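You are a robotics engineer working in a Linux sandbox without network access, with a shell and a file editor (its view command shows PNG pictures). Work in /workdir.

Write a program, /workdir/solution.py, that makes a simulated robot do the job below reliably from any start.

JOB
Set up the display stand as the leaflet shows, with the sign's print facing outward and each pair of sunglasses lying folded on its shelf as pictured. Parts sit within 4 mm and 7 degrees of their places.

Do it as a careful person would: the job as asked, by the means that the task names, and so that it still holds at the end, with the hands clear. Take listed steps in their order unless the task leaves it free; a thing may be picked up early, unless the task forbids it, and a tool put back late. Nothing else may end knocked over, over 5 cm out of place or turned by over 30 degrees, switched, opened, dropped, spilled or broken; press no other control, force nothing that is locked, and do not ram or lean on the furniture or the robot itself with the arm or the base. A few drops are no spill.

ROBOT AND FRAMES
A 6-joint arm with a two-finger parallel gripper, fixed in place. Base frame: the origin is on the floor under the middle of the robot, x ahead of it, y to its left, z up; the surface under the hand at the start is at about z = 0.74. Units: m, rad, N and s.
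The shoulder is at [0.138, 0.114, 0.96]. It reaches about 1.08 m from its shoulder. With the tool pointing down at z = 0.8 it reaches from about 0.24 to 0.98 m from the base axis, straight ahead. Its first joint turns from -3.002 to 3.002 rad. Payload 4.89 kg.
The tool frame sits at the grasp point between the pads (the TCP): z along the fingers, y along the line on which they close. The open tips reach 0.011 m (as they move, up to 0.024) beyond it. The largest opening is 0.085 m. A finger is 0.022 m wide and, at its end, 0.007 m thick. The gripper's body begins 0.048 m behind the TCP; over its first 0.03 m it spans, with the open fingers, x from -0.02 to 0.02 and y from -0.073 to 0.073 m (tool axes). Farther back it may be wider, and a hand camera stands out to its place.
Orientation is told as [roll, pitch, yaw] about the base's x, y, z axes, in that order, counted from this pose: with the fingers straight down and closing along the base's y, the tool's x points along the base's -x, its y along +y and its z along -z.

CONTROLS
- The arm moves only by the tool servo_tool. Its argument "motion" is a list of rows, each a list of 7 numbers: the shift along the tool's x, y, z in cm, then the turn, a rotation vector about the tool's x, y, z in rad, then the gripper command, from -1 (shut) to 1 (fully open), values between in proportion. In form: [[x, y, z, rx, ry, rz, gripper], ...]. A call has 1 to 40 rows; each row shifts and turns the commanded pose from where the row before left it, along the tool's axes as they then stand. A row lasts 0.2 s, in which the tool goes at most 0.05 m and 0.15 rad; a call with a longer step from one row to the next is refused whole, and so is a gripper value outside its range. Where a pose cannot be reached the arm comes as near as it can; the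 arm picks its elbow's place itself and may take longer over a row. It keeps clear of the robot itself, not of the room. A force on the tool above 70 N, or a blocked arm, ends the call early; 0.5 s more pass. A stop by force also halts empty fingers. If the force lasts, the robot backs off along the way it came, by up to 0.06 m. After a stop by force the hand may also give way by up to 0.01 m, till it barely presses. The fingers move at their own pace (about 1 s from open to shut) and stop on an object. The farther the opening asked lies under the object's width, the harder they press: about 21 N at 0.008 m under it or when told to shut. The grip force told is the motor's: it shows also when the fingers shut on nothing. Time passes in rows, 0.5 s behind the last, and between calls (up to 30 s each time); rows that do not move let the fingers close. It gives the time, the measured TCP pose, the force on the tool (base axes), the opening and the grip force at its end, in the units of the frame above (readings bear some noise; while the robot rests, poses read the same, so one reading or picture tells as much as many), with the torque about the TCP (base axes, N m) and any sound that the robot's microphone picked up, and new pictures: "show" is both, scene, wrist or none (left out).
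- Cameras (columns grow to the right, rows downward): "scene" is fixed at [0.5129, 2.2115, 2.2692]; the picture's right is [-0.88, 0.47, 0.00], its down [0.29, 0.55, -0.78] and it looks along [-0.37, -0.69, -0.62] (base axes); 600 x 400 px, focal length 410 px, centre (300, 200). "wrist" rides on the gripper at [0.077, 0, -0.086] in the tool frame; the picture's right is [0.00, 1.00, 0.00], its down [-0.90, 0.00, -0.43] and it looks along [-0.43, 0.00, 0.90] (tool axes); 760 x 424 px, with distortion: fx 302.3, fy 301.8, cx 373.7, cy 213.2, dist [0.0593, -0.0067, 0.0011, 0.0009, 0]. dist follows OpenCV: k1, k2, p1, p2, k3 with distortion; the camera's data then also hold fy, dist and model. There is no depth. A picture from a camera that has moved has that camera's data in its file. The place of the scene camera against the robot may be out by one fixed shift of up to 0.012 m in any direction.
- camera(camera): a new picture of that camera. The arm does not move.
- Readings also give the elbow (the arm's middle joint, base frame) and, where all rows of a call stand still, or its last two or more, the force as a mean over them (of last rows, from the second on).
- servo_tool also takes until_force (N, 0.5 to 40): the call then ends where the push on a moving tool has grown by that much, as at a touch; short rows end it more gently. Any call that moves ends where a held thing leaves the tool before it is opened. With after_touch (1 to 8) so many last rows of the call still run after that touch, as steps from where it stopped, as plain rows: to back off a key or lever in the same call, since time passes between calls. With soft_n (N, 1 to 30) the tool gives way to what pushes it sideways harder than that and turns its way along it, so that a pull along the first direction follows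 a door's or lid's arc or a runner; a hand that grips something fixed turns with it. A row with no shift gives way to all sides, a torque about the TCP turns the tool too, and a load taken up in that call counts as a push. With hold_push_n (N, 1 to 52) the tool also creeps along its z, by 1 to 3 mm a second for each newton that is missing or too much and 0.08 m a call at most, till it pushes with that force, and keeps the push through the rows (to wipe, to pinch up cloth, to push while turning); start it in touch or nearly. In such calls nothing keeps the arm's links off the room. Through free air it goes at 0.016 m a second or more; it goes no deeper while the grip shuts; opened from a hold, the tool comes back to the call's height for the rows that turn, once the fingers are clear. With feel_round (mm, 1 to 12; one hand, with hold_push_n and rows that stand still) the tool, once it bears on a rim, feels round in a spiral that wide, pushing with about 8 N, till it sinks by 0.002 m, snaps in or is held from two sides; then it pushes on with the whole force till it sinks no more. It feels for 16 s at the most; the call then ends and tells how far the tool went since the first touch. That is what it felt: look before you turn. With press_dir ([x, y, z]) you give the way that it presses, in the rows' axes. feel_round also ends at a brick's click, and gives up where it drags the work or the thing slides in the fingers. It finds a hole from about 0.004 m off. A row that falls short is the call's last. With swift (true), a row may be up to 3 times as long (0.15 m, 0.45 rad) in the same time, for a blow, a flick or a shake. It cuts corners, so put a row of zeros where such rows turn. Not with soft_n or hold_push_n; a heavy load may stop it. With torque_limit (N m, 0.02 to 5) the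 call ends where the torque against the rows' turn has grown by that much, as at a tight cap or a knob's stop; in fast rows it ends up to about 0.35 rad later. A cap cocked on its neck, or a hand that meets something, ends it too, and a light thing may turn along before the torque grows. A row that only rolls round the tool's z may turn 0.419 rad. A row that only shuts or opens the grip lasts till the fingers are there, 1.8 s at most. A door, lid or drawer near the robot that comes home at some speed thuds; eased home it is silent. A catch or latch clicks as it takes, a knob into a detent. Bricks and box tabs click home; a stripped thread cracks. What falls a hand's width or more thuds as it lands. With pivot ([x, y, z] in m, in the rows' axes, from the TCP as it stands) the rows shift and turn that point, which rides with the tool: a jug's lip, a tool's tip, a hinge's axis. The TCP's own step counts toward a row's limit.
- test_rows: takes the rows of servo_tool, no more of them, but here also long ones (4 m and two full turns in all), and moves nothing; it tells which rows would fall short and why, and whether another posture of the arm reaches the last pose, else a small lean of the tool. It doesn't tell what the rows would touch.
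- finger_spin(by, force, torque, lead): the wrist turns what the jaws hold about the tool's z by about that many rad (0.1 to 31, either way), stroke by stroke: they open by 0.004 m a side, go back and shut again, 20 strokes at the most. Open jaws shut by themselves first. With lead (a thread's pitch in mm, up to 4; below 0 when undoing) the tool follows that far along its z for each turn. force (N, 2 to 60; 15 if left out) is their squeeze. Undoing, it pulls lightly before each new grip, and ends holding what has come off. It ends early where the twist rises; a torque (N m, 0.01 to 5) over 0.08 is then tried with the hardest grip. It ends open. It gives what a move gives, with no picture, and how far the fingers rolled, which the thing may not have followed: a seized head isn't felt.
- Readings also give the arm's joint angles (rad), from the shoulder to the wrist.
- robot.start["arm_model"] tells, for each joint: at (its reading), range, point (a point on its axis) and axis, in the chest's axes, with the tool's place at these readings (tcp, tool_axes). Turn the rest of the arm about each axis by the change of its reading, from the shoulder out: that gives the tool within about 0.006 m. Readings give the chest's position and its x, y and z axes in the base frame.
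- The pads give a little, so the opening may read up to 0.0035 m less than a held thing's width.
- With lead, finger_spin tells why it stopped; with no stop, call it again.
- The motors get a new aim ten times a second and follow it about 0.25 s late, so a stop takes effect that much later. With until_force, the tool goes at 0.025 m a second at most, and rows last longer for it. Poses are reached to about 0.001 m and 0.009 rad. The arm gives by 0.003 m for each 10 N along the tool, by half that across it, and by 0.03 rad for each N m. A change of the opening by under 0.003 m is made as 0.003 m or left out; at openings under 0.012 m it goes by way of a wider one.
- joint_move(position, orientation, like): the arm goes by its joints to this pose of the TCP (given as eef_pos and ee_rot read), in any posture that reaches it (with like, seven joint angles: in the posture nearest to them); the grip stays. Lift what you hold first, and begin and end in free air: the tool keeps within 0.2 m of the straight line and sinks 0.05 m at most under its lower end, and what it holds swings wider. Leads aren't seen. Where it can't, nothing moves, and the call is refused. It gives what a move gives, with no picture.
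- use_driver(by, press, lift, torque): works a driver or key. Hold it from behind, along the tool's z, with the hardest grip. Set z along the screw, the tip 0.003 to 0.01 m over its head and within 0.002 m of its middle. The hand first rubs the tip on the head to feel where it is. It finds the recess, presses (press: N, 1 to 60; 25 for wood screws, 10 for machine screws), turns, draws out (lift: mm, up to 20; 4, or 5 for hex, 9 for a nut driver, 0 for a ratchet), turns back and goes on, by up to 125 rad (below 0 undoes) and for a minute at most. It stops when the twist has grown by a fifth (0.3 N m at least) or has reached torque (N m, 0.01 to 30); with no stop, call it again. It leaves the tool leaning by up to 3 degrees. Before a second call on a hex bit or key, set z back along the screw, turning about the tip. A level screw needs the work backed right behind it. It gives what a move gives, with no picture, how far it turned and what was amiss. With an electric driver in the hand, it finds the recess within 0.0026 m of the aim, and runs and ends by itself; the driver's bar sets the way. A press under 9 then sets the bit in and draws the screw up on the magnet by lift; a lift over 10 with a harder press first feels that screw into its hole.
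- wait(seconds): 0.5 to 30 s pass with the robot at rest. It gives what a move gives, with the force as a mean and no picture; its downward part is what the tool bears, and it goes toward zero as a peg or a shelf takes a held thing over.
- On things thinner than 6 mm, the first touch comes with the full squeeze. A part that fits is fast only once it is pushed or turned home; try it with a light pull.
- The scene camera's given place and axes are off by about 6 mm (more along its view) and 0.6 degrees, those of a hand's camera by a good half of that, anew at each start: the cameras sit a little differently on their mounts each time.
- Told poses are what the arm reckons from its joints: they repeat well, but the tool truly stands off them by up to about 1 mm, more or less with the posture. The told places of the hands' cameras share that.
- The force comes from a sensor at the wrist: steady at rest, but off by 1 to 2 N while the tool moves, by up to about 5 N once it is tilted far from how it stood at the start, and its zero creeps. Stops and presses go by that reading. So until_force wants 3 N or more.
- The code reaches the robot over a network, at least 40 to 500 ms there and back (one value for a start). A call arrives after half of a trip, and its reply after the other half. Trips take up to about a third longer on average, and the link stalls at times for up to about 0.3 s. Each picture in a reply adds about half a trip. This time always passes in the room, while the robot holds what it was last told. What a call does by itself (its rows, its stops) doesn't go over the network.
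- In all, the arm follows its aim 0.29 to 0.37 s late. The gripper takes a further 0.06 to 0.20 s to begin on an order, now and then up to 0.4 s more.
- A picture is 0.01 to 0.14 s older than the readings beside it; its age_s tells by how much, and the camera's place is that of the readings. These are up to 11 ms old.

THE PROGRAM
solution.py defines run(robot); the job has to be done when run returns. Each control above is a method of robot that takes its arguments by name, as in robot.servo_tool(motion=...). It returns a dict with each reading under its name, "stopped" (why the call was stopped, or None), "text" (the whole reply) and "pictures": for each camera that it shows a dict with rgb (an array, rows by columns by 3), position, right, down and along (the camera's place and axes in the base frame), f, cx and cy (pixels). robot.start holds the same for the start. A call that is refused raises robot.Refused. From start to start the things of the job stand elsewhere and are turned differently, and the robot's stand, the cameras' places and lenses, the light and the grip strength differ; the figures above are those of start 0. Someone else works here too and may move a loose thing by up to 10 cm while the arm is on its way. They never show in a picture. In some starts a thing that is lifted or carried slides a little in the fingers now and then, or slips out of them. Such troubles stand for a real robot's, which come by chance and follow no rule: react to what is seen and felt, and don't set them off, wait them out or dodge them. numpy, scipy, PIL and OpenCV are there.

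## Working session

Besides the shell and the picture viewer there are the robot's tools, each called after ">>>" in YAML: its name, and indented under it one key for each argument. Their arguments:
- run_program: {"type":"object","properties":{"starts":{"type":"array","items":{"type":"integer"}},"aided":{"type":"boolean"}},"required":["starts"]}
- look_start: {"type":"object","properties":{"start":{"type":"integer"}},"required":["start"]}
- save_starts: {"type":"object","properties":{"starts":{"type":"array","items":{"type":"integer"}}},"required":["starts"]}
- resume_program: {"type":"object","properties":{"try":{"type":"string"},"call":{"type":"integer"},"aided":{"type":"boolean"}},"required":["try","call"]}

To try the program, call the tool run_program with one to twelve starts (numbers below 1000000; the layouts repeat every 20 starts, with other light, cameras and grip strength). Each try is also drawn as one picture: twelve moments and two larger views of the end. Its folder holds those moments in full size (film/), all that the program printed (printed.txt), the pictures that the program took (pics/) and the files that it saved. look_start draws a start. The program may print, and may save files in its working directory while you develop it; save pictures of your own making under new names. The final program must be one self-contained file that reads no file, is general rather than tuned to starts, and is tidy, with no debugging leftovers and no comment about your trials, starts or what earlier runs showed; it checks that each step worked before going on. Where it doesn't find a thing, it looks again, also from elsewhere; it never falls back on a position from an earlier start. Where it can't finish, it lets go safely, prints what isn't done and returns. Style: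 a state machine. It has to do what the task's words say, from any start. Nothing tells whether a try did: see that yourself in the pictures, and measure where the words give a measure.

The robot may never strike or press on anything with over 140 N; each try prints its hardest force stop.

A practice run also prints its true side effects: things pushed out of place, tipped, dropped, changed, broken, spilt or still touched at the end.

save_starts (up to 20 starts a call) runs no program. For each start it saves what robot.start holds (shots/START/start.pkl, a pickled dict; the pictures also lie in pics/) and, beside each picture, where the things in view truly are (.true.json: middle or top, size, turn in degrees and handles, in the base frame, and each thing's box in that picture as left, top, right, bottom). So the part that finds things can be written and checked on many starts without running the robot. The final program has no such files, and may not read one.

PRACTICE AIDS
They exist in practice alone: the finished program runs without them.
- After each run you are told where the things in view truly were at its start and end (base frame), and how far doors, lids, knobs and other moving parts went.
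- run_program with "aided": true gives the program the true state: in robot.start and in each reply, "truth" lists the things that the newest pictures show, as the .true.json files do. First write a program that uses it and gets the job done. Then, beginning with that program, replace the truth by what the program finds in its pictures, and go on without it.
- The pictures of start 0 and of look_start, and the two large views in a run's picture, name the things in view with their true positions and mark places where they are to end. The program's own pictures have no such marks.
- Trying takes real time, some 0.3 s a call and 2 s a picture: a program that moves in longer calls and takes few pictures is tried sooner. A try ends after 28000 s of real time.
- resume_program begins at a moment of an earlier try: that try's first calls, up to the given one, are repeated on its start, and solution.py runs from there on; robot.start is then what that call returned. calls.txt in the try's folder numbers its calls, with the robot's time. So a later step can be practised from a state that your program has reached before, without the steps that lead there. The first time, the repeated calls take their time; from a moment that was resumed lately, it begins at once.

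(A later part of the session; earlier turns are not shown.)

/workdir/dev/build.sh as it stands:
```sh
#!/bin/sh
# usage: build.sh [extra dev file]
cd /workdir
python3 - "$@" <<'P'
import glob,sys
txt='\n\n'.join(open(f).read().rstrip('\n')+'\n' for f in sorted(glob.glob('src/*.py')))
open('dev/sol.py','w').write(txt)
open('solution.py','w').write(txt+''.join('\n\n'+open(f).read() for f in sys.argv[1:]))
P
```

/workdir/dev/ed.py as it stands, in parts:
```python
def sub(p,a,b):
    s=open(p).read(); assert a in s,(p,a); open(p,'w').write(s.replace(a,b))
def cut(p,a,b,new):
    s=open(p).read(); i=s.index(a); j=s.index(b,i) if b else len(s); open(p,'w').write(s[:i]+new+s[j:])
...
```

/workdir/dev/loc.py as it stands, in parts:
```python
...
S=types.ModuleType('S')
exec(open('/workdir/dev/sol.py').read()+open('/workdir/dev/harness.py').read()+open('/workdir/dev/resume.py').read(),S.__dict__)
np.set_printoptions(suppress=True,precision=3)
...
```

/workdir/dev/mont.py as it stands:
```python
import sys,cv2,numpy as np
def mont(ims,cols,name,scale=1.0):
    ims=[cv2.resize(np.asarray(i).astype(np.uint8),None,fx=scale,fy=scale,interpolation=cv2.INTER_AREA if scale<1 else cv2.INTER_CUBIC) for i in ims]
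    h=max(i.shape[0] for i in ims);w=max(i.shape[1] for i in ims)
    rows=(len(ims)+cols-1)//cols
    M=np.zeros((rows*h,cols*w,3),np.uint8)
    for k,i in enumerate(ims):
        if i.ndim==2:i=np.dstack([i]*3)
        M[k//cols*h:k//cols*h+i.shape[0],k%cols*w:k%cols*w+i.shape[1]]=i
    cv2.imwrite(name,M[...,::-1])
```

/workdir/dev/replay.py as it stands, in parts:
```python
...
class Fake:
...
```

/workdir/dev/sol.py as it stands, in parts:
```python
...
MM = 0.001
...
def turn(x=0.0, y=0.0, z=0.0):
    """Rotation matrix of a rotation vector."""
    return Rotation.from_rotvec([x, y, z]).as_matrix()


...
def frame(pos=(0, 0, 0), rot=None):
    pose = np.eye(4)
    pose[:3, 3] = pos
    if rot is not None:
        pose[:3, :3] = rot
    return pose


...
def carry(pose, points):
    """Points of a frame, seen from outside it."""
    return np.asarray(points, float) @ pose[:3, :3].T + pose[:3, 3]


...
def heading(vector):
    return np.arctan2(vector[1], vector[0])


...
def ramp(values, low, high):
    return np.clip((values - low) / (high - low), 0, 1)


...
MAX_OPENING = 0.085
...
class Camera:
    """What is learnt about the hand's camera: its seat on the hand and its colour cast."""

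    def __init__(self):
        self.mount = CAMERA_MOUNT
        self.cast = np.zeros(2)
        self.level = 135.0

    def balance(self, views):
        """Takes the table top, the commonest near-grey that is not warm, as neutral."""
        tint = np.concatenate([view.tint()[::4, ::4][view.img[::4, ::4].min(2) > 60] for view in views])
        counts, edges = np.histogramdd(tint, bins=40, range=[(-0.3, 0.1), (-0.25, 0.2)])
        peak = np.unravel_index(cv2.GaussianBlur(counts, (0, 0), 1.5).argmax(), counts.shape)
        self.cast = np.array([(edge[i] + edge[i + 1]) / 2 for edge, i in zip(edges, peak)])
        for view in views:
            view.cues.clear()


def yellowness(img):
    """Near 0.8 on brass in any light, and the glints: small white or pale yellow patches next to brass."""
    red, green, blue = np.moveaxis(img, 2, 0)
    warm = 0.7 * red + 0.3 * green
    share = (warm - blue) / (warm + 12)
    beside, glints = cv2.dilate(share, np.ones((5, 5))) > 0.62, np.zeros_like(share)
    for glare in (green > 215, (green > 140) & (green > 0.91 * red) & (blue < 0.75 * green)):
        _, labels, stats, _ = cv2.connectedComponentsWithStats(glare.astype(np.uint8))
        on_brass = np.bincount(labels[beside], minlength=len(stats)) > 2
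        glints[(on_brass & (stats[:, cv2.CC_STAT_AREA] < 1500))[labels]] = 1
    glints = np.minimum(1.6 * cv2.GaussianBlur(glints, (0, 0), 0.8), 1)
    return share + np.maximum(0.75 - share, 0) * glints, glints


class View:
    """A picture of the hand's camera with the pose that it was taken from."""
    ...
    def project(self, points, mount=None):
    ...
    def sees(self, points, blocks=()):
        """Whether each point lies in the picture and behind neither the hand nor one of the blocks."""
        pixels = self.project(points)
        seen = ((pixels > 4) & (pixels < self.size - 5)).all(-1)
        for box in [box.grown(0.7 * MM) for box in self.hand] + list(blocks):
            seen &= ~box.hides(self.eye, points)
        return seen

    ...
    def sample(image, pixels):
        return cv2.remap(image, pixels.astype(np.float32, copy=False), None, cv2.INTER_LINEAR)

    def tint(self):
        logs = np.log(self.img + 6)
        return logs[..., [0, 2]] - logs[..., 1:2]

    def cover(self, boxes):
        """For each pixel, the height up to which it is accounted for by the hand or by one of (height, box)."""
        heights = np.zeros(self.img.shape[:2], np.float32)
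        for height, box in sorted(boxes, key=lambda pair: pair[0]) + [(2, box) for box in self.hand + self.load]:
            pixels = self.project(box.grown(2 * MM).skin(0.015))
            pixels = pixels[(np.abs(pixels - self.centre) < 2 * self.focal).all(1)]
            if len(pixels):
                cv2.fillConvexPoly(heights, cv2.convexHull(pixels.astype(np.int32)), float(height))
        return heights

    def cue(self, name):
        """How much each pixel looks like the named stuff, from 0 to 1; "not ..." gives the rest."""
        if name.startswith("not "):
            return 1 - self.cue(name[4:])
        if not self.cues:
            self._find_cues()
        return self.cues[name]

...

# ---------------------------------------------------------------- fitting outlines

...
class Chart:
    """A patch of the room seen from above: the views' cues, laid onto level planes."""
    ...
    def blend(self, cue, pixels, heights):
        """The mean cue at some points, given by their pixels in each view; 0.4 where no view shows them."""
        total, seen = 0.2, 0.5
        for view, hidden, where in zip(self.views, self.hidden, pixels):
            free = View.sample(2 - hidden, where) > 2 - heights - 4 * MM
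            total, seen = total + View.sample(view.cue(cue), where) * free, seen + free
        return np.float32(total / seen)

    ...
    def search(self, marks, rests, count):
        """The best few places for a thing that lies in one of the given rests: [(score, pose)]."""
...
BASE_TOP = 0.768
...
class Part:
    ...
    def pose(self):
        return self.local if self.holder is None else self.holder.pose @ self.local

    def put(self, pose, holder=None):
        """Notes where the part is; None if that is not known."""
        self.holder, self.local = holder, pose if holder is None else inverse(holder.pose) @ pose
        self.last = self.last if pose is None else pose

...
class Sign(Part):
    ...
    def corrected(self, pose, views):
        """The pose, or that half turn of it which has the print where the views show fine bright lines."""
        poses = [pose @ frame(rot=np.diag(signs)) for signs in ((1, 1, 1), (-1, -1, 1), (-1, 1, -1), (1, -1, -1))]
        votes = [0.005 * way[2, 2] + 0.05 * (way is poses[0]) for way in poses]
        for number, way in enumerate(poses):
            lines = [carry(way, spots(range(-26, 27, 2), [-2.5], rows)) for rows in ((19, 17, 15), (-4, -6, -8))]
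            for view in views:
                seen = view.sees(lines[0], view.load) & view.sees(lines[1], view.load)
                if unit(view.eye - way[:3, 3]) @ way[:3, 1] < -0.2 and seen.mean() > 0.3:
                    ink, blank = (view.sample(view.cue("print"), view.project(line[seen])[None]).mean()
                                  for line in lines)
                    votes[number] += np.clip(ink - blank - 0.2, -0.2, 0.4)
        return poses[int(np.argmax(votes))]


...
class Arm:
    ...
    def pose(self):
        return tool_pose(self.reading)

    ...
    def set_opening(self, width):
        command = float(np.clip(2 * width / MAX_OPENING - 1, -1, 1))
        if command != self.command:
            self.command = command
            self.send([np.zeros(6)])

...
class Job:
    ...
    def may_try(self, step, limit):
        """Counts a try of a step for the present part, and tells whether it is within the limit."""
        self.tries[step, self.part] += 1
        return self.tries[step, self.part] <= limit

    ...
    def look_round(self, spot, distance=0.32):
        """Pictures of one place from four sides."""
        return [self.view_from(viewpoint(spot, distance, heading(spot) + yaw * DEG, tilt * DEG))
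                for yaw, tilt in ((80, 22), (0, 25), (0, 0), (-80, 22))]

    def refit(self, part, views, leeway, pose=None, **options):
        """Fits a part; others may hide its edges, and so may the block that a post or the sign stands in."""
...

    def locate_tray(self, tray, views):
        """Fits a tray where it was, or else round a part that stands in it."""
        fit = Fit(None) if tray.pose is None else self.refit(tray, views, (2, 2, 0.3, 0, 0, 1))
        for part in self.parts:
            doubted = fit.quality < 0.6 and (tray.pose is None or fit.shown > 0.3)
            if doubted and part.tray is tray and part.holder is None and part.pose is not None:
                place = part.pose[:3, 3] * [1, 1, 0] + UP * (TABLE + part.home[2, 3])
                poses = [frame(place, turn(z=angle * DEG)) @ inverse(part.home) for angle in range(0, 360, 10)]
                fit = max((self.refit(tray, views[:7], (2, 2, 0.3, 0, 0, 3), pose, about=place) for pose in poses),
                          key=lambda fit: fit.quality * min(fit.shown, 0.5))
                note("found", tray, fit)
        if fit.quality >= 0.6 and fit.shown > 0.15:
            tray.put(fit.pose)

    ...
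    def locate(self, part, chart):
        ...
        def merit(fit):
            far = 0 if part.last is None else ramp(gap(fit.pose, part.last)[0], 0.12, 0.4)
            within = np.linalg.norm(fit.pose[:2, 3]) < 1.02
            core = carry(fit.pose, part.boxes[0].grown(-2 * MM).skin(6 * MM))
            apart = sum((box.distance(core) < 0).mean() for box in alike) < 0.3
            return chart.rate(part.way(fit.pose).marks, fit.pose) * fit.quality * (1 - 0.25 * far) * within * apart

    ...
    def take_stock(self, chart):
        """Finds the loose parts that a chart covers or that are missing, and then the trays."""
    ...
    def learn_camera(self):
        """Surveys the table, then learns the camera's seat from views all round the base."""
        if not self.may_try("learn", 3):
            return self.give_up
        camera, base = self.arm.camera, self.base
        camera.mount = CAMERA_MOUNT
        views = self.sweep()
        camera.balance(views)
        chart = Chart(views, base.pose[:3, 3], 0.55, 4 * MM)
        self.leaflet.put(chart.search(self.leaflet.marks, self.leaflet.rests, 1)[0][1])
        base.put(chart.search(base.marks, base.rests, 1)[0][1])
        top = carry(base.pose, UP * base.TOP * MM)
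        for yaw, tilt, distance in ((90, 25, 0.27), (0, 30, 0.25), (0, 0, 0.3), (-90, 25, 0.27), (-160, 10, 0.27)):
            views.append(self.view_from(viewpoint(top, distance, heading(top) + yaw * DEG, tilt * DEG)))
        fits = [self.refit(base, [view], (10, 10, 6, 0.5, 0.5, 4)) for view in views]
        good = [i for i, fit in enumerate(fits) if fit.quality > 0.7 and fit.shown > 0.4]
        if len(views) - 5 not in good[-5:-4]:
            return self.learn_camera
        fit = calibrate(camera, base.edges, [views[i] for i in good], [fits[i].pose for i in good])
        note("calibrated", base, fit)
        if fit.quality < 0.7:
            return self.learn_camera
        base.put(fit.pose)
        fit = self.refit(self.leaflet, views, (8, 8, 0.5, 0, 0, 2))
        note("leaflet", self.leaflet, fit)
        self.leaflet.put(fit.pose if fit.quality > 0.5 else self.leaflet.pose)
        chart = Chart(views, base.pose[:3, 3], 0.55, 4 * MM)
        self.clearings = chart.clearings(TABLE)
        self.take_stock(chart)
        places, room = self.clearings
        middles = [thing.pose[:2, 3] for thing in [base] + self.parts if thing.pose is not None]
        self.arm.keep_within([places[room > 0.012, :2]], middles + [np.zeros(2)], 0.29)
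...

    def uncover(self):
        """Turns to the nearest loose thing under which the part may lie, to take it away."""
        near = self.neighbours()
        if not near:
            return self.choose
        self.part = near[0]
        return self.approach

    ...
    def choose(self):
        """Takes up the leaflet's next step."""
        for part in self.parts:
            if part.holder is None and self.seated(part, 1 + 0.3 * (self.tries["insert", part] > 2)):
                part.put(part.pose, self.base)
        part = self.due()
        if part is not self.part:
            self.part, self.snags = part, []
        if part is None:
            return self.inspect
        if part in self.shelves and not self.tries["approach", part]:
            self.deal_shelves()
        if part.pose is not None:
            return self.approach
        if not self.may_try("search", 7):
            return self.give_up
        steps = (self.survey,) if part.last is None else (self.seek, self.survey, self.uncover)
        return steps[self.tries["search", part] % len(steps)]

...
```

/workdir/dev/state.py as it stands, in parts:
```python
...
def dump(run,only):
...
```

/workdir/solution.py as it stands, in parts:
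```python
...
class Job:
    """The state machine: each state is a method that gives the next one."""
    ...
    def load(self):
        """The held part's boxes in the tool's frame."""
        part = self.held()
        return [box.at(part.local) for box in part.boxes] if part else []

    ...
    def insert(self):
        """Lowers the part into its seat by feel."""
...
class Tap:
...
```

View /workdir/dev/a.png

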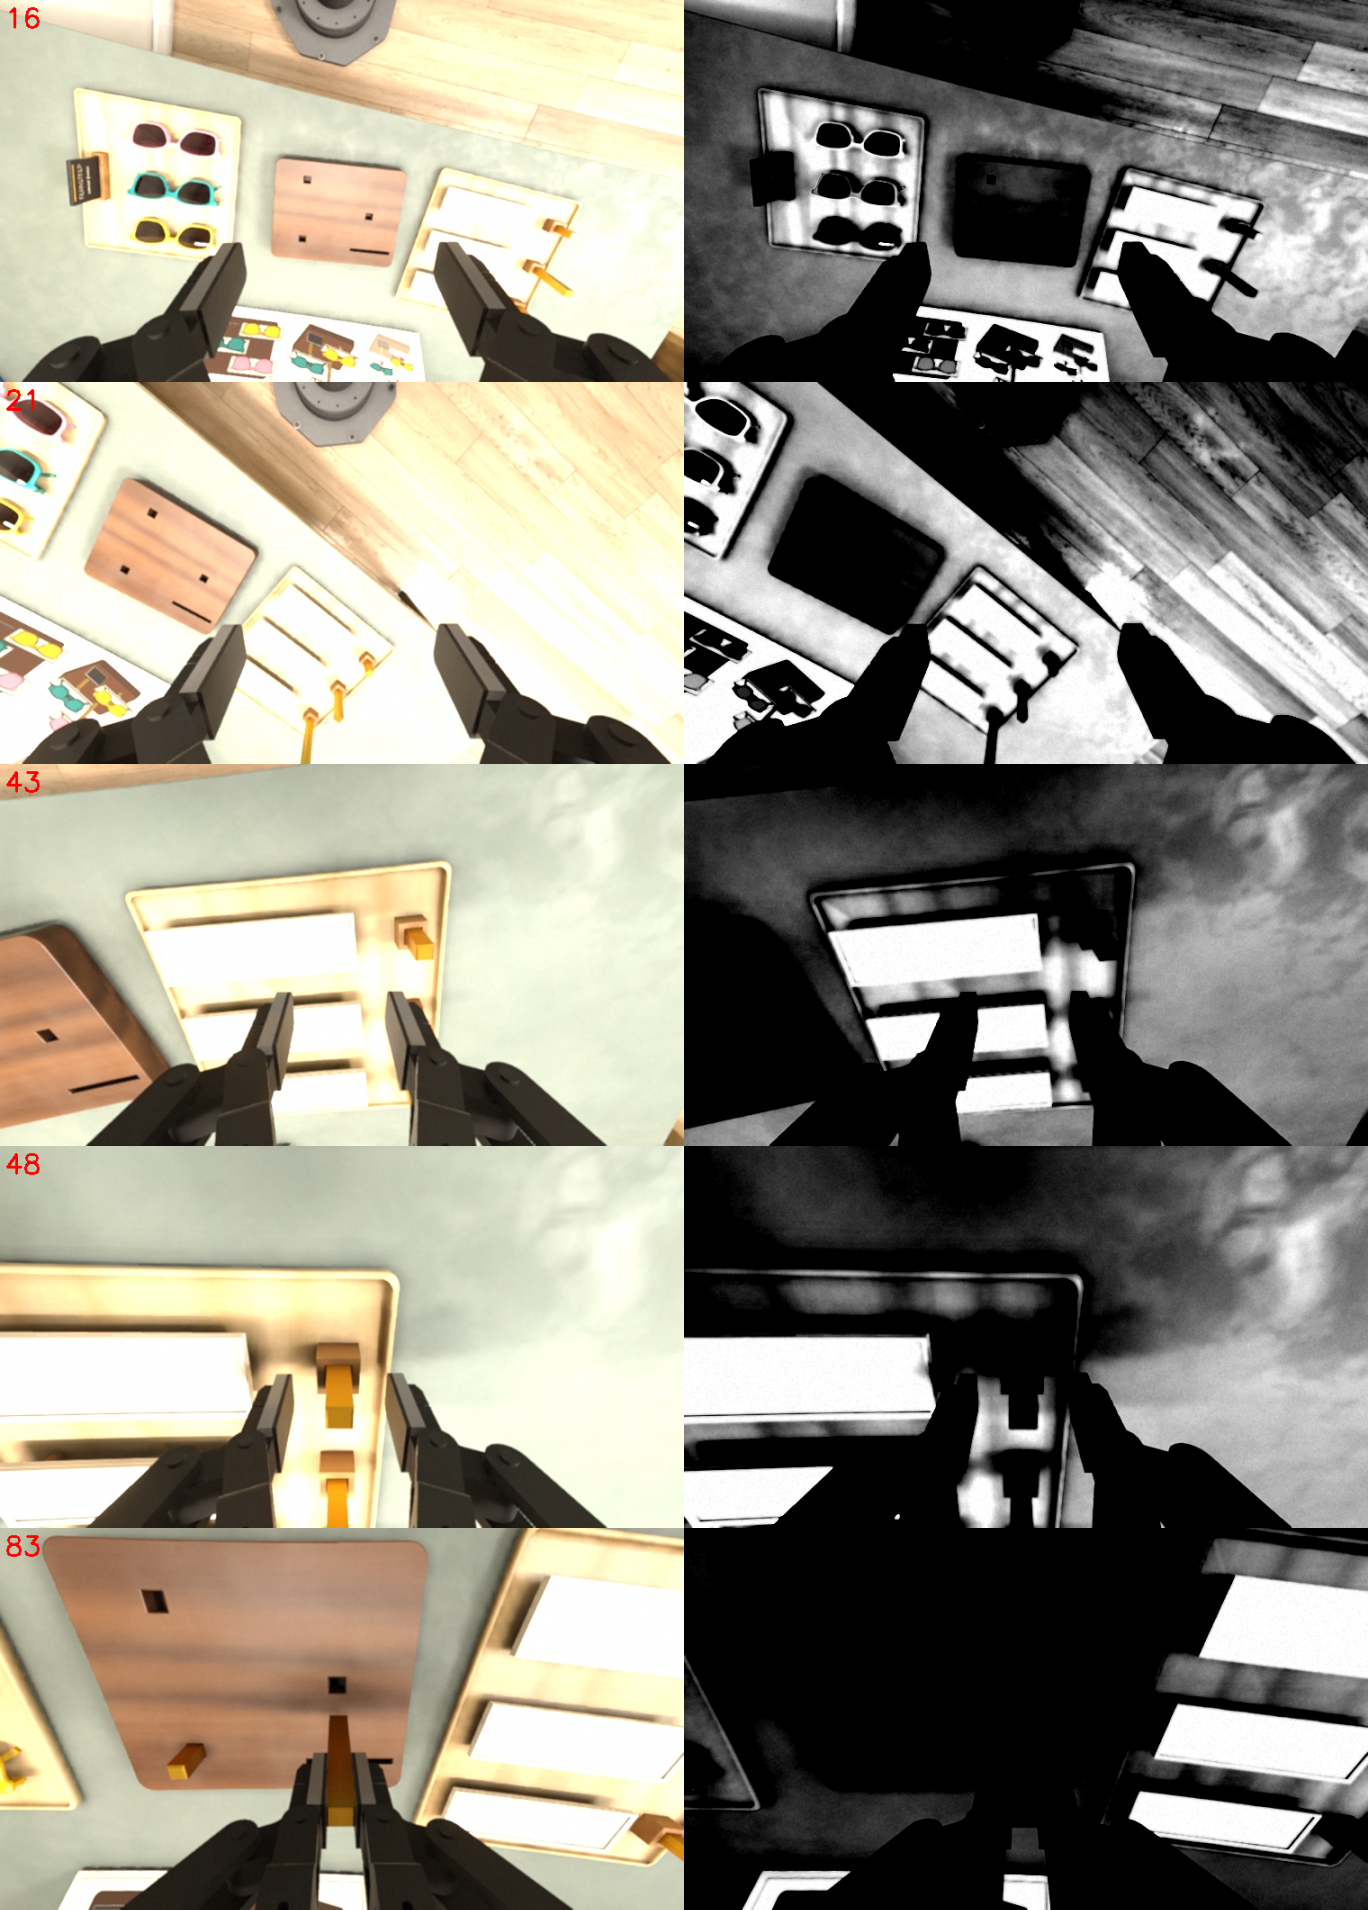

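```bash
cd /workdir && cat dev/ed.py dev/bench.py && cat > dev/mem.py <<'E'
import sys,resource,time
sys.path.insert(0,'/workdir/dev')
import pickle,importlib.util,numpy as np
from replay import Fake
run=sys.argv[1]
sp=importlib.util.spec_from_file_location('S','/workdir/solution.py');S=importlib.util.module_from_spec(sp);sp.loader.exec_module(S)
a=resource.getrusage(0).ru_maxrss/1024
start,REC=pickle.load(open(f'/workdir/runs/{run}/rec.pkl','rb'))[:2]
b=resource.getrusage(0).ru_maxrss/1024
job=S.Job(S.Tap(Fake(start,REC)));t=time.process_time()
try: job.run()
except StopIteration: pass
print('imports %.0f rec %.0f peak %.0f -> program %.0f MB; cpu %.0f s; calls %d'%(a,b-a,resource.getrusage(0).ru_maxrss/1024,resource.getrusage(0).ru_maxrss/1024-b+a,time.process_time()-t,len(S.REC)))
E
python3 dev/mem.py 062_start1097; python3 dev/mem.py 056_start200
```

```text
def sub(p,a,b):
    s=open(p).read(); assert a in s,(p,a); open(p,'w').write(s.replace(a,b))
def cut(p,a,b,new):
    s=open(p).read(); i=s.index(a); j=s.index(b,i) if b else len(s); open(p,'w').write(s[:i]+new+s[j:])
G,V,M,A,J=['/workdir/src/'+n for n in('a_geometry.py','b_vision.py','c_models.py','d_arm.py','e_job.py')]
"""bench.py RUN... : current take_stock on a run's survey views vs. the run's own close-up fits"""
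import sys,os,pickle,time,numpy as np
from replay import replay
import sol as N
N.note=lambda *a,**k:None
np.set_printoptions(suppress=True,precision=1)
def cache(run):
    p=f'/workdir/runs/{run}/bench.pkl'
    if not os.path.exists(p):
        S,job,cap=replay(run)
        n0=[c[0] for c in cap if c[1]=='found'][0] if any(c[1]=='found' for c in cap) else [int(l[:3]) for l in S.LOG if 'calibrated' in l][-1]
        reps=[r for _,_,r in S.REC[:n0] if 'wrist' in (r.get('pictures') or {})][-12:]
        tr={}
        for n,tag,part,fit in cap:
            if tag=='between' and fit.quality>.75: tr.setdefault(part.name,fit.pose)
        l=[l for l in S.LOG if 'calibrated' in l][-1]
        pos=[float(x) for x in l.split('at [')[1].split(']')[0].split()];yaw=float(l.split('yaw')[1])
        pickle.dump((S.REC[0][2],reps,job.arm.camera.mount,job.arm.camera.cast,N.frame(pos,N.turn(z=yaw*N.DEG)),job.leaflet.pose,tr),open(p,'wb'))
    return pickle.load(open(p,'rb'))
def setup(run):
    start,reps,mount,cast,base,leaf,tr=cache(run)
    class Rb:pass
    rb=Rb();rb.start=start;job=N.Job(rb);cam=job.arm.camera;cam.mount,cam.cast=mount,cast
    job.base.put(base);job.leaflet.put(leaf)
    return job,[N.View(cam,r) for r in reps],tr
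if __name__=='__main__':
  for run in sys.argv[1:]:
    job,views,tr=setup(run);Q={}
    N.note=lambda tag,part,fit=None,*a,**k:Q.__setitem__(part.name,fit.quality) if tag=='found' else None
    t=time.time();job.take_stock(views);out=[]
    for p in job.parts:
        if p.pose is None: out.append(p.name[:6]+' MISSING');continue
        ts=[v for k,v in tr.items() if k==p.name or ('shelf' in k and 'shelf' in p.name)]
        if not ts: out.append('%s q%.2f'%(p.name[:3],Q[p.name]));continue
        d,a=min((N.gap(t_,q) for t_ in ts for q in p.alike(p.pose)),key=lambda g:g[0]+g[1]*.01)
        out.append('%s q%.2f %.1f/%.0f'%(p.name[:3],Q[p.name],d*1e3,a/N.DEG))
    print(run[1:3],run[9:],' | '.join(out),'%.0fs'%(time.time()-t))
imports 90 rec 88 peak 518 -> program 429 MB; cpu 41 s; calls 244
Not done: short post, medium post, tall post, sign, shelf for the short post, shelf for the medium post, shelf for the tall post, yellow sunglasses, teal sunglasses, pink sunglasses
imports 90 rec 38 peak 508 -> program 470 MB; cpu 468 s; calls 80
```

```bash
cd /workdir && cp -r src src_v062 && mkdir -p dev/sv && cat > dev/sv_make.py <<'E'
import glob,pickle,os,re,numpy as np
def things(r):
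    t=r.get('truth')
    if isinstance(t, dict):
        t = t.get('things', t)
        if isinstance(t, dict):
            t = [x for v in t.values() for x in (v.get('things', []) if isinstance(v, dict) else v)]
    return t or []
for d in sorted(glob.glob('/workdir/runs/0*_start*')):
    name=d.split('/')[-1]
    if name.count('_')>1 or not os.path.exists(d+'/rec.pkl') or not os.path.exists(d+'/log.txt') or os.path.exists(f'/workdir/dev/sv/{name}.pkl'): continue
    L=[l for l in open(d+'/log.txt') if 'calibrated' in l and ' E[' in l]
    if not L: continue
    n=int(L[0][:3]); start,REC=pickle.load(open(d+'/rec.pkl','rb'))[:2]
    reps=[r for _,_,r in REC[:n] if 'wrist' in (r.get('pictures') or {})]
    tr=[]
    for r in reps[::-1]:
        for t in things(r):
            if 'yaw' in t and not any(t['name']==u['name'] and np.linalg.norm(np.subtract(t['centre'],u['centre']))<.02 for u in tr): tr.append(t)
    if len(reps)>=13: pickle.dump((reps,tr),open(f'/workdir/dev/sv/{name}.pkl','wb'))
E
python3 dev/sv_make.py; ls dev/sv | wc -l; ls dev/sv | tr '\n' ' '
cat > dev/sb.py <<'E'
"""sb.py SOL RUN.. : learn_camera on recorded survey views vs truth"""
import sys,pickle,time,importlib.util,numpy as np,resource
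sp=importlib.util.spec_from_file_location('S',sys.argv[1] if __name__=='__main__' else '/workdir/dev/sol.py');S=importlib.util.module_from_spec(sp);sp.loader.exec_module(S)
np.set_printoptions(suppress=True,precision=2)
def setup(run):
    reps,tr=pickle.load(open(f'/workdir/dev/sv/{run}.pkl','rb'))
    class Rb: start=reps[0]
    job=S.Job(Rb());it=iter(reps[-12:])
    job.view_from=lambda pose:S.View(job.arm.camera,next(it))
    b=[t for t in tr if 'base' in t['name']][0]
    job.base.put(S.frame(b['centre'],S.turn(z=b['yaw']*S.DEG)))
    job.arm.camera.balance([S.View(job.arm.camera,r) for r in reps[:-12]])
    return job,reps,tr
def report(job,tr,Q):
    out=[]
    for p in job.parts+job.trays+[job.leaflet]:
        key='shelf' if 'shelf' in p.name else p.name.split()[0]
        tag=(key[:2]+('T' if 'tray' in p.name else ''))
        if p.pose is None: out.append(tag+' MISS');continue
        c=[t for t in tr if key in t['name'] and ('tray' in t['name'])==('tray' in p.name) and 'arm' not in t['name'] and ('post' in t['name'])==('post' in p.name and 'shelf' not in p.name) and 'box' not in t['name']]
        if not c: out.append(tag+' ?');continue
        pos=S.carry(p.pose,[0,.0935,0]) if p is job.leaflet else p.pose[:3,3]
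        t=min(c,key=lambda t:np.linalg.norm(np.array(t['centre'])-pos));per=360/p.twins
        d=np.linalg.norm((pos-t['centre'])[:2])*1e3;a=abs((S.heading(p.pose[:,0])/S.DEG-t['yaw']+per/2)%per-per/2)
        bad=d>5 or a>(12 if p in job.posts else 4)
        out.append('%s %s%s'%(tag,Q.get(p.name,''),' BAD%.0f/%.0f'%(d,a) if bad else ''))
    return '|'.join(out)
if __name__=='__main__':
  for run in sys.argv[2:]:
    job,reps,tr=setup(run);Q={}
    def note(tag,part,fit=None,*a,extra='',**k):
        if tag in('found','leaflet'): Q[part.name]='%d'%round(100*(float(extra.split()[1]) if extra else fit.quality))
    S.note=note;t=time.time()
    try: job.learn_camera()
    except StopIteration: print('relearn')
    print(run[9:].rjust(4),report(job,tr,Q),'%.0fs'%(time.time()-t),flush=True)
  print('peak',resource.getrusage(0).ru_maxrss//1024)
E
cp dev/sol.py dev/sol_old.py; python3 dev/sb.py dev/sol_old.py 056_start200 062_start1078
```

```text
69
015_start11.pkl 015_start13.pkl 015_start14.pkl 015_start16.pkl 015_start17.pkl 015_start19.pkl 015_start30.pkl 016_start11.pkl 016_start18.pkl 017_start1.pkl 023_start12.pkl 023_start15.pkl 023_start4.pkl 024_start20.pkl 024_start21.pkl 024_start22.pkl 024_start23.pkl 024_start24.pkl 024_start25.pkl 024_start26.pkl 024_start27.pkl 024_start28.pkl 024_start29.pkl 025_start27.pkl 026_start31.pkl 026_start32.pkl 026_start33.pkl 026_start34.pkl 026_start35.pkl 026_start36.pkl 026_start37.pkl 026_start38.pkl 036_start39.pkl 036_start45.pkl 036_start46.pkl 036_start47.pkl 040_start40.pkl 040_start41.pkl 040_start42.pkl 040_start43.pkl 040_start48.pkl 040_start49.pkl 043_start50.pkl 043_start51.pkl 043_start52.pkl 043_start53.pkl 043_start54.pkl 043_start56.pkl 053_start55.pkl 053_start57.pkl 053_start58.pkl 053_start59.pkl 053_start60.pkl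 053_start61.pkl 053_start62.pkl 053_start63.pkl 054_start64.pkl 054_start65.pkl 054_start66.pkl 054_start67.pkl 054_start68.pkl 054_start69.pkl 056_start200.pkl 062_start1072.pkl 062_start1078.pkl 062_start1080.pkl 062_start1092.pkl 062_start1097.pkl 062_start1099.pkl  200 sh MISS|me 73|ta 75|si 54 BAD445/139|sh MISS|sh MISS|sh MISS|ye MISS|te 68|pi MISS|poT MISS|saT MISS|le 8 BAD290/6 90s
1078 sh 77|me 92|ta 79|si 73|sh 77|sh 71|sh 70|ye 72|te 81|pi 82|poT 68|saT 79|le 85 16s
peak 489
```

```bash
cd /workdir; R=$(ls dev/sv | sed 's/.pkl//'); A=$(echo "$R" | awk 'NR%2==0'); B=$(echo "$R" | awk 'NR%2==1'); export OMP_NUM_THREADS=1 OPENBLAS_NUM_THREADS=1; (python3 dev/sb.py dev/sol_old.py $A > dev/old_a.txt 2>&1 &) ; timeout 570 python3 dev/sb.py dev/sol_old.py $B > dev/old_b.txt 2>&1; cat dev/old_a.txt dev/old_b.txt | grep -E "MISS|BAD|rel|peak"; cat dev/old_?.txt | wc -l
```

```text
63
```

```bash
cd /workdir && cat > dev/t.py <<'E'
import sys;sys.path.insert(0,'/workdir/dev')
import pickle,numpy as np,cv2
from sb import S,setup
for run in ('056_start200','062_start1078','062_start1092','062_start1072','040_start42','036_start46'):
    job,reps,tr=setup(run);cam=job.arm.camera
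    views=[S.View(cam,r) for r in reps[-12:]];cam.balance(views[:7])
    print(run,cam.cast)
    def px(key,local):
        o=[]
        for t in tr:
            if key in t['name'] and 'arm' not in t['name']:
                P=S.carry(S.frame(t['centre'],S.turn(z=t['yaw']*S.DEG)),np.array(local)*1e-3)
                for v in views:
                    m=v.sees(P)
                    if m.any(): o.append(v.sample(v.img,v.project(P[m])[None])[0])
        o=np.concatenate(o) if o else np.zeros((1,3));g=o.mean(1);i=np.argsort(g)
        print('   ',key.ljust(12),[o[i[int(q*(len(i)-1))]].round().astype(int).tolist() for q in (.2,.5,.8)])
    px('shelf',[(x,0,8) for x in (-50,0,50)])
    px('base',[(x,y,-14) for x in (-60,0,60) for y in (-120,120)])
    px('sample tray',[(x,y,-4) for x in (60,70) for y in (-100,-70,70,100)])
    g=job.glasses[2];rim=g.marks[0][1]*1e3
    px('pink',rim);px('yellow',rim);px('sign',[(0,0,5),(20,0,5),(-20,0,5)])
E
python3 dev/t.py; sleep 60; cat dev/old_?.txt | wc -l;  cat dev/old_a.txt dev/old_b.txt | grep -E "MISS|BAD|rel|peak"
```

```text
056_start200 [-0.01 -0.12]
    shelf        [[254, 254, 254], [255, 255, 255], [255, 255, 255]]
    base         [[226, 231, 205], [244, 245, 218], [255, 255, 237]]
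    sample tray  [[254, 254, 237], [255, 254, 252], [254, 254, 254]]
    pink         [[214, 164, 164], [248, 232, 230], [255, 254, 238]]
    yellow       [[245, 218, 67], [252, 243, 119], [254, 253, 172]]
    sign         [[91, 75, 60], [111, 93, 72], [153, 129, 102]]
062_start1078 [-0.03 -0.05]
    shelf        [[254, 254, 254], [254, 254, 254], [255, 255, 255]]
    base         [[141, 146, 139], [159, 165, 158], [173, 180, 172]]
    sample tray  [[237, 199, 149], [253, 219, 167], [255, 241, 183]]
    pink         [[89, 75, 70], [229, 152, 168], [253, 185, 200]]
    yellow       [[62, 49, 27], [245, 194, 83], [250, 214, 168]]
    sign         [[66, 57, 51], [94, 85, 75], [116, 104, 90]]
062_start1092 [-0.01 -0.11]
    shelf        [[253, 254, 254], [254, 255, 255], [255, 255, 255]]
    base         [[137, 137, 122], [158, 159, 141], [175, 177, 158]]
    sample tray  [[255, 220, 168], [254, 232, 178], [255, 254, 193]]
    pink         [[198, 137, 129], [221, 156, 159], [241, 176, 186]]
    yellow       [[203, 166, 74], [233, 202, 113], [249, 235, 140]]
    sign         [[49, 39, 29], [86, 69, 52], [104, 86, 68]]
062_start1072 [-0.05 -0.05]
    shelf        [[229, 234, 239], [244, 251, 250], [255, 255, 247]]
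    base         [[102, 108, 101], [119, 124, 117], [127, 132, 124]]
    sample tray  [[197, 169, 134], [214, 182, 137], [214, 186, 150]]
    pink         [[44, 27, 24], [139, 110, 90], [195, 146, 137]]
    yellow       [[49, 39, 27], [187, 148, 53], [240, 201, 83]]
    sign         [[32, 25, 20], [37, 31, 25], [47, 39, 31]]
040_start42 [-0.05 -0.04]
    shelf        [[254, 254, 255], [255, 255, 254], [255, 255, 255]]
    base         [[161, 170, 165], [175, 185, 177], [186, 196, 187]]
    sample tray  [[255, 232, 183], [255, 255, 197], [255, 255, 208]]
    pink         [[89, 50, 58], [231, 184, 169], [254, 229, 190]]
    yellow       [[106, 85, 32], [249, 225, 54], [252, 227, 159]]
    sign         [[86, 78, 69], [99, 89, 78], [112, 103, 90]]
036_start46 [ 0.07 -0.14]
    shelf        [[235, 216, 207], [240, 221, 213], [249, 228, 220]]
    base         [[105, 97, 83], [118, 110, 95], [137, 128, 110]]
    sample tray  [[202, 150, 101], [215, 161, 109], [235, 176, 124]]
    pink         [[118, 70, 69], [193, 130, 111], [214, 154, 110]]
    yellow       [[93, 62, 16], [196, 154, 76], [225, 167, 95]]
    sign         [[63, 50, 39], [80, 62, 51], [83, 65, 49]]
66
peak 631
```

```bash
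cd /workdir && cat dev/old_?.txt | wc -l;  cat dev/old_a.txt dev/old_b.txt | grep -E "MISS|BAD|rel|peak"; cat > dev/e1.py <<'E'
import sys;sys.path.insert(0,'/workdir/dev')
from ed import *
cut(V,'    def balance(self, views):','def yellowness','''    def balance(self, views):
        """Takes the table top, the commonest near-grey that is not warm, as neutral."""
        pixels = np.concatenate([view.img[::4, ::4].reshape(-1, 3) for view in views])
        pixels = pixels[(pixels.min(1) > 60) & (pixels.max(1) < 248)]
        counts, edges = np.histogramdd(tint(pixels), bins=40, range=[(-0.3, 0.1), (-0.25, 0.2)])
        peak = np.unravel_index(cv2.GaussianBlur(counts, (0, 0), 1.5).argmax(), counts.shape)
        self.cast = np.array([(edge[i] + edge[i + 1]) / 2 for edge, i in zip(edges, peak)])
        self.level = np.percentile(pixels[np.abs(tint(pixels) - self.cast).max(1) < 0.04].mean(1), 70)
        for view in views:
            view.cues.clear()


def tint(colours):
    """Red and blue against green, whatever the brightness."""
    logs = np.log(colours + 6)
    return logs[..., [0, 2]] - logs[..., 1:2]


''')
cut(V,'    def tint(self):','    def cover','')
sub(V,'''its seat on the hand and its colour cast."""''','''its seat on the hand, its colour cast and how bright it shows the table."""''')
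sub(V,'''"""What is learnt about the hand's camera: its seat on the hand, its colour cast and how bright it shows the table."""''','''"""What is learnt about the hand's camera: its seat, its colour cast and how bright it shows the table."""''')
cut(V,'    def cue(self, name):','# ---------------------------------------------------------------- fitting','''    def cue(self, name, pixels):
        """How much the pixels look like the named stuff, from 0 to 1; "not ..." gives the rest."""
        if name.startswith("not "):
            return 1 - self.cue(name[4:], pixels)
        if not self.cues:
            self._find_cues()
        return self.sample(self.cues[name], pixels) / np.float32(255)

    def _find_cues(self):
        """Where glare fills a channel, the colour is stronger than it shows."""
        red, blue = np.moveaxis(tint(self.img) - self.camera.cast, 2, 0)
        grey, glare, full = self.img.mean(2), ramp(self.img, 225, 250), ramp(self.img, 242, 251)
        table = (np.abs(red) < 0.04) & (np.abs(blue) < 0.06) & (grey > 60) & (grey < min(1.4 * self.camera.level, 248))
        level = np.percentile(grey[table], 70) if table.mean() > 0.03 else self.camera.level
        light, brightest = grey / level, self.img.max(2) / level
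        redder = red + 0.15 * glare[..., 0] * (1 - full[..., 1])
        pale = ramp(red - blue, 0.23, 0.15) * (1 - full[..., 1] * (1 - full[..., 2]))
        yellow = ramp(blue - 0.3 * glare[..., 1], -0.55, -0.85) * ramp(red + 0.1 * glare[..., 0], 0.0, 0.1)
        cues = {
            "dark": ramp(brightest, 0.62, 0.42),
            "black": ramp(cv2.erode(brightest, np.ones((4, 4), np.uint8)), 0.75, 0.5),
            "white": np.maximum(ramp(light, 1.12, 1.28), full[..., 2]) * pale,
            "walnut": ramp(red, 0.12, 0.2) * ramp(light, 1.25, 1.05) * ramp(blue, -0.8, -0.6),
            "yellow": np.maximum(yellow, self.glints),
            "pink": ramp(redder, 0.2, 0.32) * ramp(blue + 0.2 * red, 0.02, 0.12) * ramp(brightest, 0.6, 0.8),
            "teal": ramp(red, -0.2, -0.45),
            "print": ramp(cv2.morphologyEx(np.log(grey + 10), cv2.MORPH_TOPHAT, np.ones((9, 9), np.uint8)), 0.1, 0.4),
        }
        cues.update({"near " + name: cv2.dilate(cues[name], np.ones((5, 5))) for name in ("yellow", "teal", "pink")})
        cues["table"] = ramp(np.hypot(1.6 * red, blue), 0.12, 0.07) * ramp(grey, 35, 55) * (1 - cues["white"])
        self.cues = {name: np.rint(255 * cue).astype(np.uint8) for name, cue in cues.items()}


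''')
sub(V,"View.sample(view.cue(cue), where) * free","view.cue(cue, where) * free")
sub(M,'''                    ink, blank = (view.sample(view.cue("print"), view.project(line[seen])[None]).mean()
                                  for line in lines)
''','''                    ink, blank = (view.cue("print", view.project(line[seen])[None]).mean() for line in lines)
''')
sub(J,'''        self.leaflet.put(chart.search(self.leaflet.marks, self.leaflet.rests, 1)[0][1])
''','''        self.locate_leaflet(views, [pose for _, pose in chart.search(self.leaflet.marks, self.leaflet.rests, 4)])
''')
cut(J,'''        fit = self.refit(self.leaflet, views, (8, 8, 0.5, 0, 0, 2))''','''        chart = Chart(views, base.pose[:3, 3], 0.55, 4 * MM)
        self.clearings''','''        self.locate_leaflet(views, [self.leaflet.pose])
''')
sub(J,'''    def locate_tray(self''','''    def locate_leaflet(self, views, poses):
        """Takes the pose whose outline fits, or else the first one."""
        fit = max((self.refit(self.leaflet, views, (8, 8, 2, 0, 0, 2), pose) for pose in poses),
                  key=lambda fit: fit.quality * min(fit.shown, 0.25))
        note("leaflet", self.leaflet, fit, old=poses[0])
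        self.leaflet.put(fit.pose if fit.quality > 0.5 else poses[0])

    def locate_tray(self''')
sub(J,"if fit.quality >= 0.6 and fit.shown > 0.15:","if fit.quality >= (0.35 if tray.pose is None else 0.6) and fit.shown > 0.15:")
sub(J,"within = np.linalg.norm(fit.pose[:2, 3]) < 1.02","within = 0.28 < np.linalg.norm(fit.pose[:2, 3]) < 1.02")
E
python3 dev/e1.py; dev/build.sh dev/harness.py; python3 dev/sb.py dev/sol.py 056_start200 062_start1078 040_start42 036_start46; grep -E "^ *(42|46|1078) " dev/old_?.txt
```

```text
66
peak 631
 200 sh 62|me 91|ta 75|si 64|sh MISS|sh MISS|sh MISS|ye 46|te 75|pi MISS|poT 38|saT 40|le 89 81s
1078 sh 77|me 92|ta 79|si 74|sh 85|sh 79|sh 77|ye 72|te 81|pi 85|poT 68|saT 79|le 90 19s
  42 sh 91|me 100|ta 81|si 75|sh 79|sh 79|sh 76|ye 85|te 90|pi 85|poT 62|saT 84|le 96 18s
  46 sh 62|me 92|ta 86|si 79|sh 86|sh 86|sh 84|ye 69|te 75|pi 86|poT 76|saT 91|le 96 18s
peak 366
dev/old_b.txt:  46 sh 62|me 92|ta 84|si 79|sh 86|sh 86|sh 84|ye 69|te 75|pi 86|poT 76|saT 91|le 87 17s
dev/old_b.txt:  42 sh 91|me 100|ta 81|si 75|sh 71|sh 64|sh 64|ye 84|te 90|pi 78|poT 62|saT 84|le 89 17s
```

```bash
cd /workdir && cat > dev/e2.py <<'E'
import sys;sys.path.insert(0,'/workdir/dev')
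from ed import *
sub(J,'''        if not self.may_try("search", 7):
            return self.give_up
        steps = (self.survey,) if part.last is None else (self.seek, self.survey, self.uncover)
''','''        if not self.may_try("search", 9):
            return self.give_up
        steps = (self.survey, self.scour) if part.last is None else (self.seek, self.survey, self.uncover, self.scour)
''')
sub(J,'''    def uncover(self):''','''    def scour(self):
        """Looks for the part from close over the trays, where the hand's shadow also takes off glare."""
        self.arm.set_opening(MAX_OPENING)
        for tray in self.trays:
            if tray.pose is not None and self.part.pose is None:
                spot = np.array([*tray.pose[:2, 3], BASE_TOP])
                self.part.last = None
                self.take_stock(Chart(self.look_round(spot, 0.25), spot, 0.16, 3 * MM))
        return self.choose

    def uncover(self):''')
E
python3 dev/e2.py; dev/build.sh dev/harness.py
```

```text
(no output)
```

>>> run_program:
  starts: [200]
  aided: true

```text
start 200: the program ran to its end; ended at 977 s after 339 calls; force stops 0; side effects: none; picture: runs/063_start200/film.png
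truly, at the start (base frame, m): walnut display base middle [0.514, -0.316, 0.754], turned 52.0 degrees; short brass post middle [0.736, -0.004, 0.77], turned -136.0 degrees; white display shelf middle [0.645, -0.09, 0.756], turned -136.0 degrees; yellow sunglasses middle [0.393, -0.578, 0.763], turned -131.0 degrees; medium brass post middle [0.793, -0.064, 0.787], turned -136.0 degrees; white display shelf middle [0.702, -0.151, 0.756], turned -136.0 degrees; teal sunglasses middle [0.332, -0.523, 0.765], turned -131.0 degrees; tall brass post middle [0.85, -0.125, 0.805], turned -136.0 degrees; white display shelf middle [0.76, -0.211, 0.756], turned -136.0 degrees; pink sunglasses middle [0.269, -0.468, 0.763], turned -131.0 degrees; black name sign middle [0.251, -0.615, 0.776], turned 139.0 degrees; post tray middle [0.724, -0.13, 0.751], turned -136.0 degrees
truly, at the end (base frame, m): walnut display base middle [0.513, -0.315, 0.754], turned 52.0 degrees; white display shelf middle [0.545, -0.268, 0.829], turned 52.0 degrees; tall brass post middle [0.433, -0.323, 0.808], turned -128.0 degrees; white display shelf middle [0.76, -0.211, 0.756], turned -136.0 degrees; pink sunglasses middle [0.268, -0.468, 0.763], turned -131.0 degrees; black name sign middle [0.603, -0.3, 0.779], turned 52.0 degrees; post tray middle [0.724, -0.13, 0.751], turned -136.0 degrees; display leaflet middle [0.755, -0.533, 0.873], turned -132.0 degrees
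truly, parts that move: pink sunglasses inner arm turns from 0 (shut) to 86 (open) degrees: -0 at the start, -0 to -0 on the way, -0 at the end; teal sunglasses inner arm turns from 0 (shut) to 86 (open) degrees: -0 at the start, -0 to -0 on the way, -0 at the end; yellow sunglasses outer arm turns from 0 (shut) to 86 (open) degrees: 0.7 at the start, 0.7 to 0.7 on the way, 0.7 at the end; teal sunglasses outer arm turns from 0 (shut) to 86 (open) degrees: -0 at the start, -0 to -0 on the way, -0 at the end; pink sunglasses outer arm turns from 0 (shut) to 86 (open) degrees: 0.7 at the start, 0.7 to 0.7 on the way, 0.7 at the end; brown sample box right lid wing turns from 90 (shut) to 0 (open) degrees: 0 at the start, 0 to 0 on the way, 0 at the end; brown sample box right side turns from 90 (shut) to 0 (open) degrees: 0 at the start, 0 to 0 on the way, 0 at the end; yellow sunglasses inner arm turns from 0 (shut) to 86 (open) degrees: -0 at the start, -0 to -0 on the way, -0 at the end
Not done: shelf for the tall post, yellow sunglasses, teal sunglasses, pink sunglasses
```

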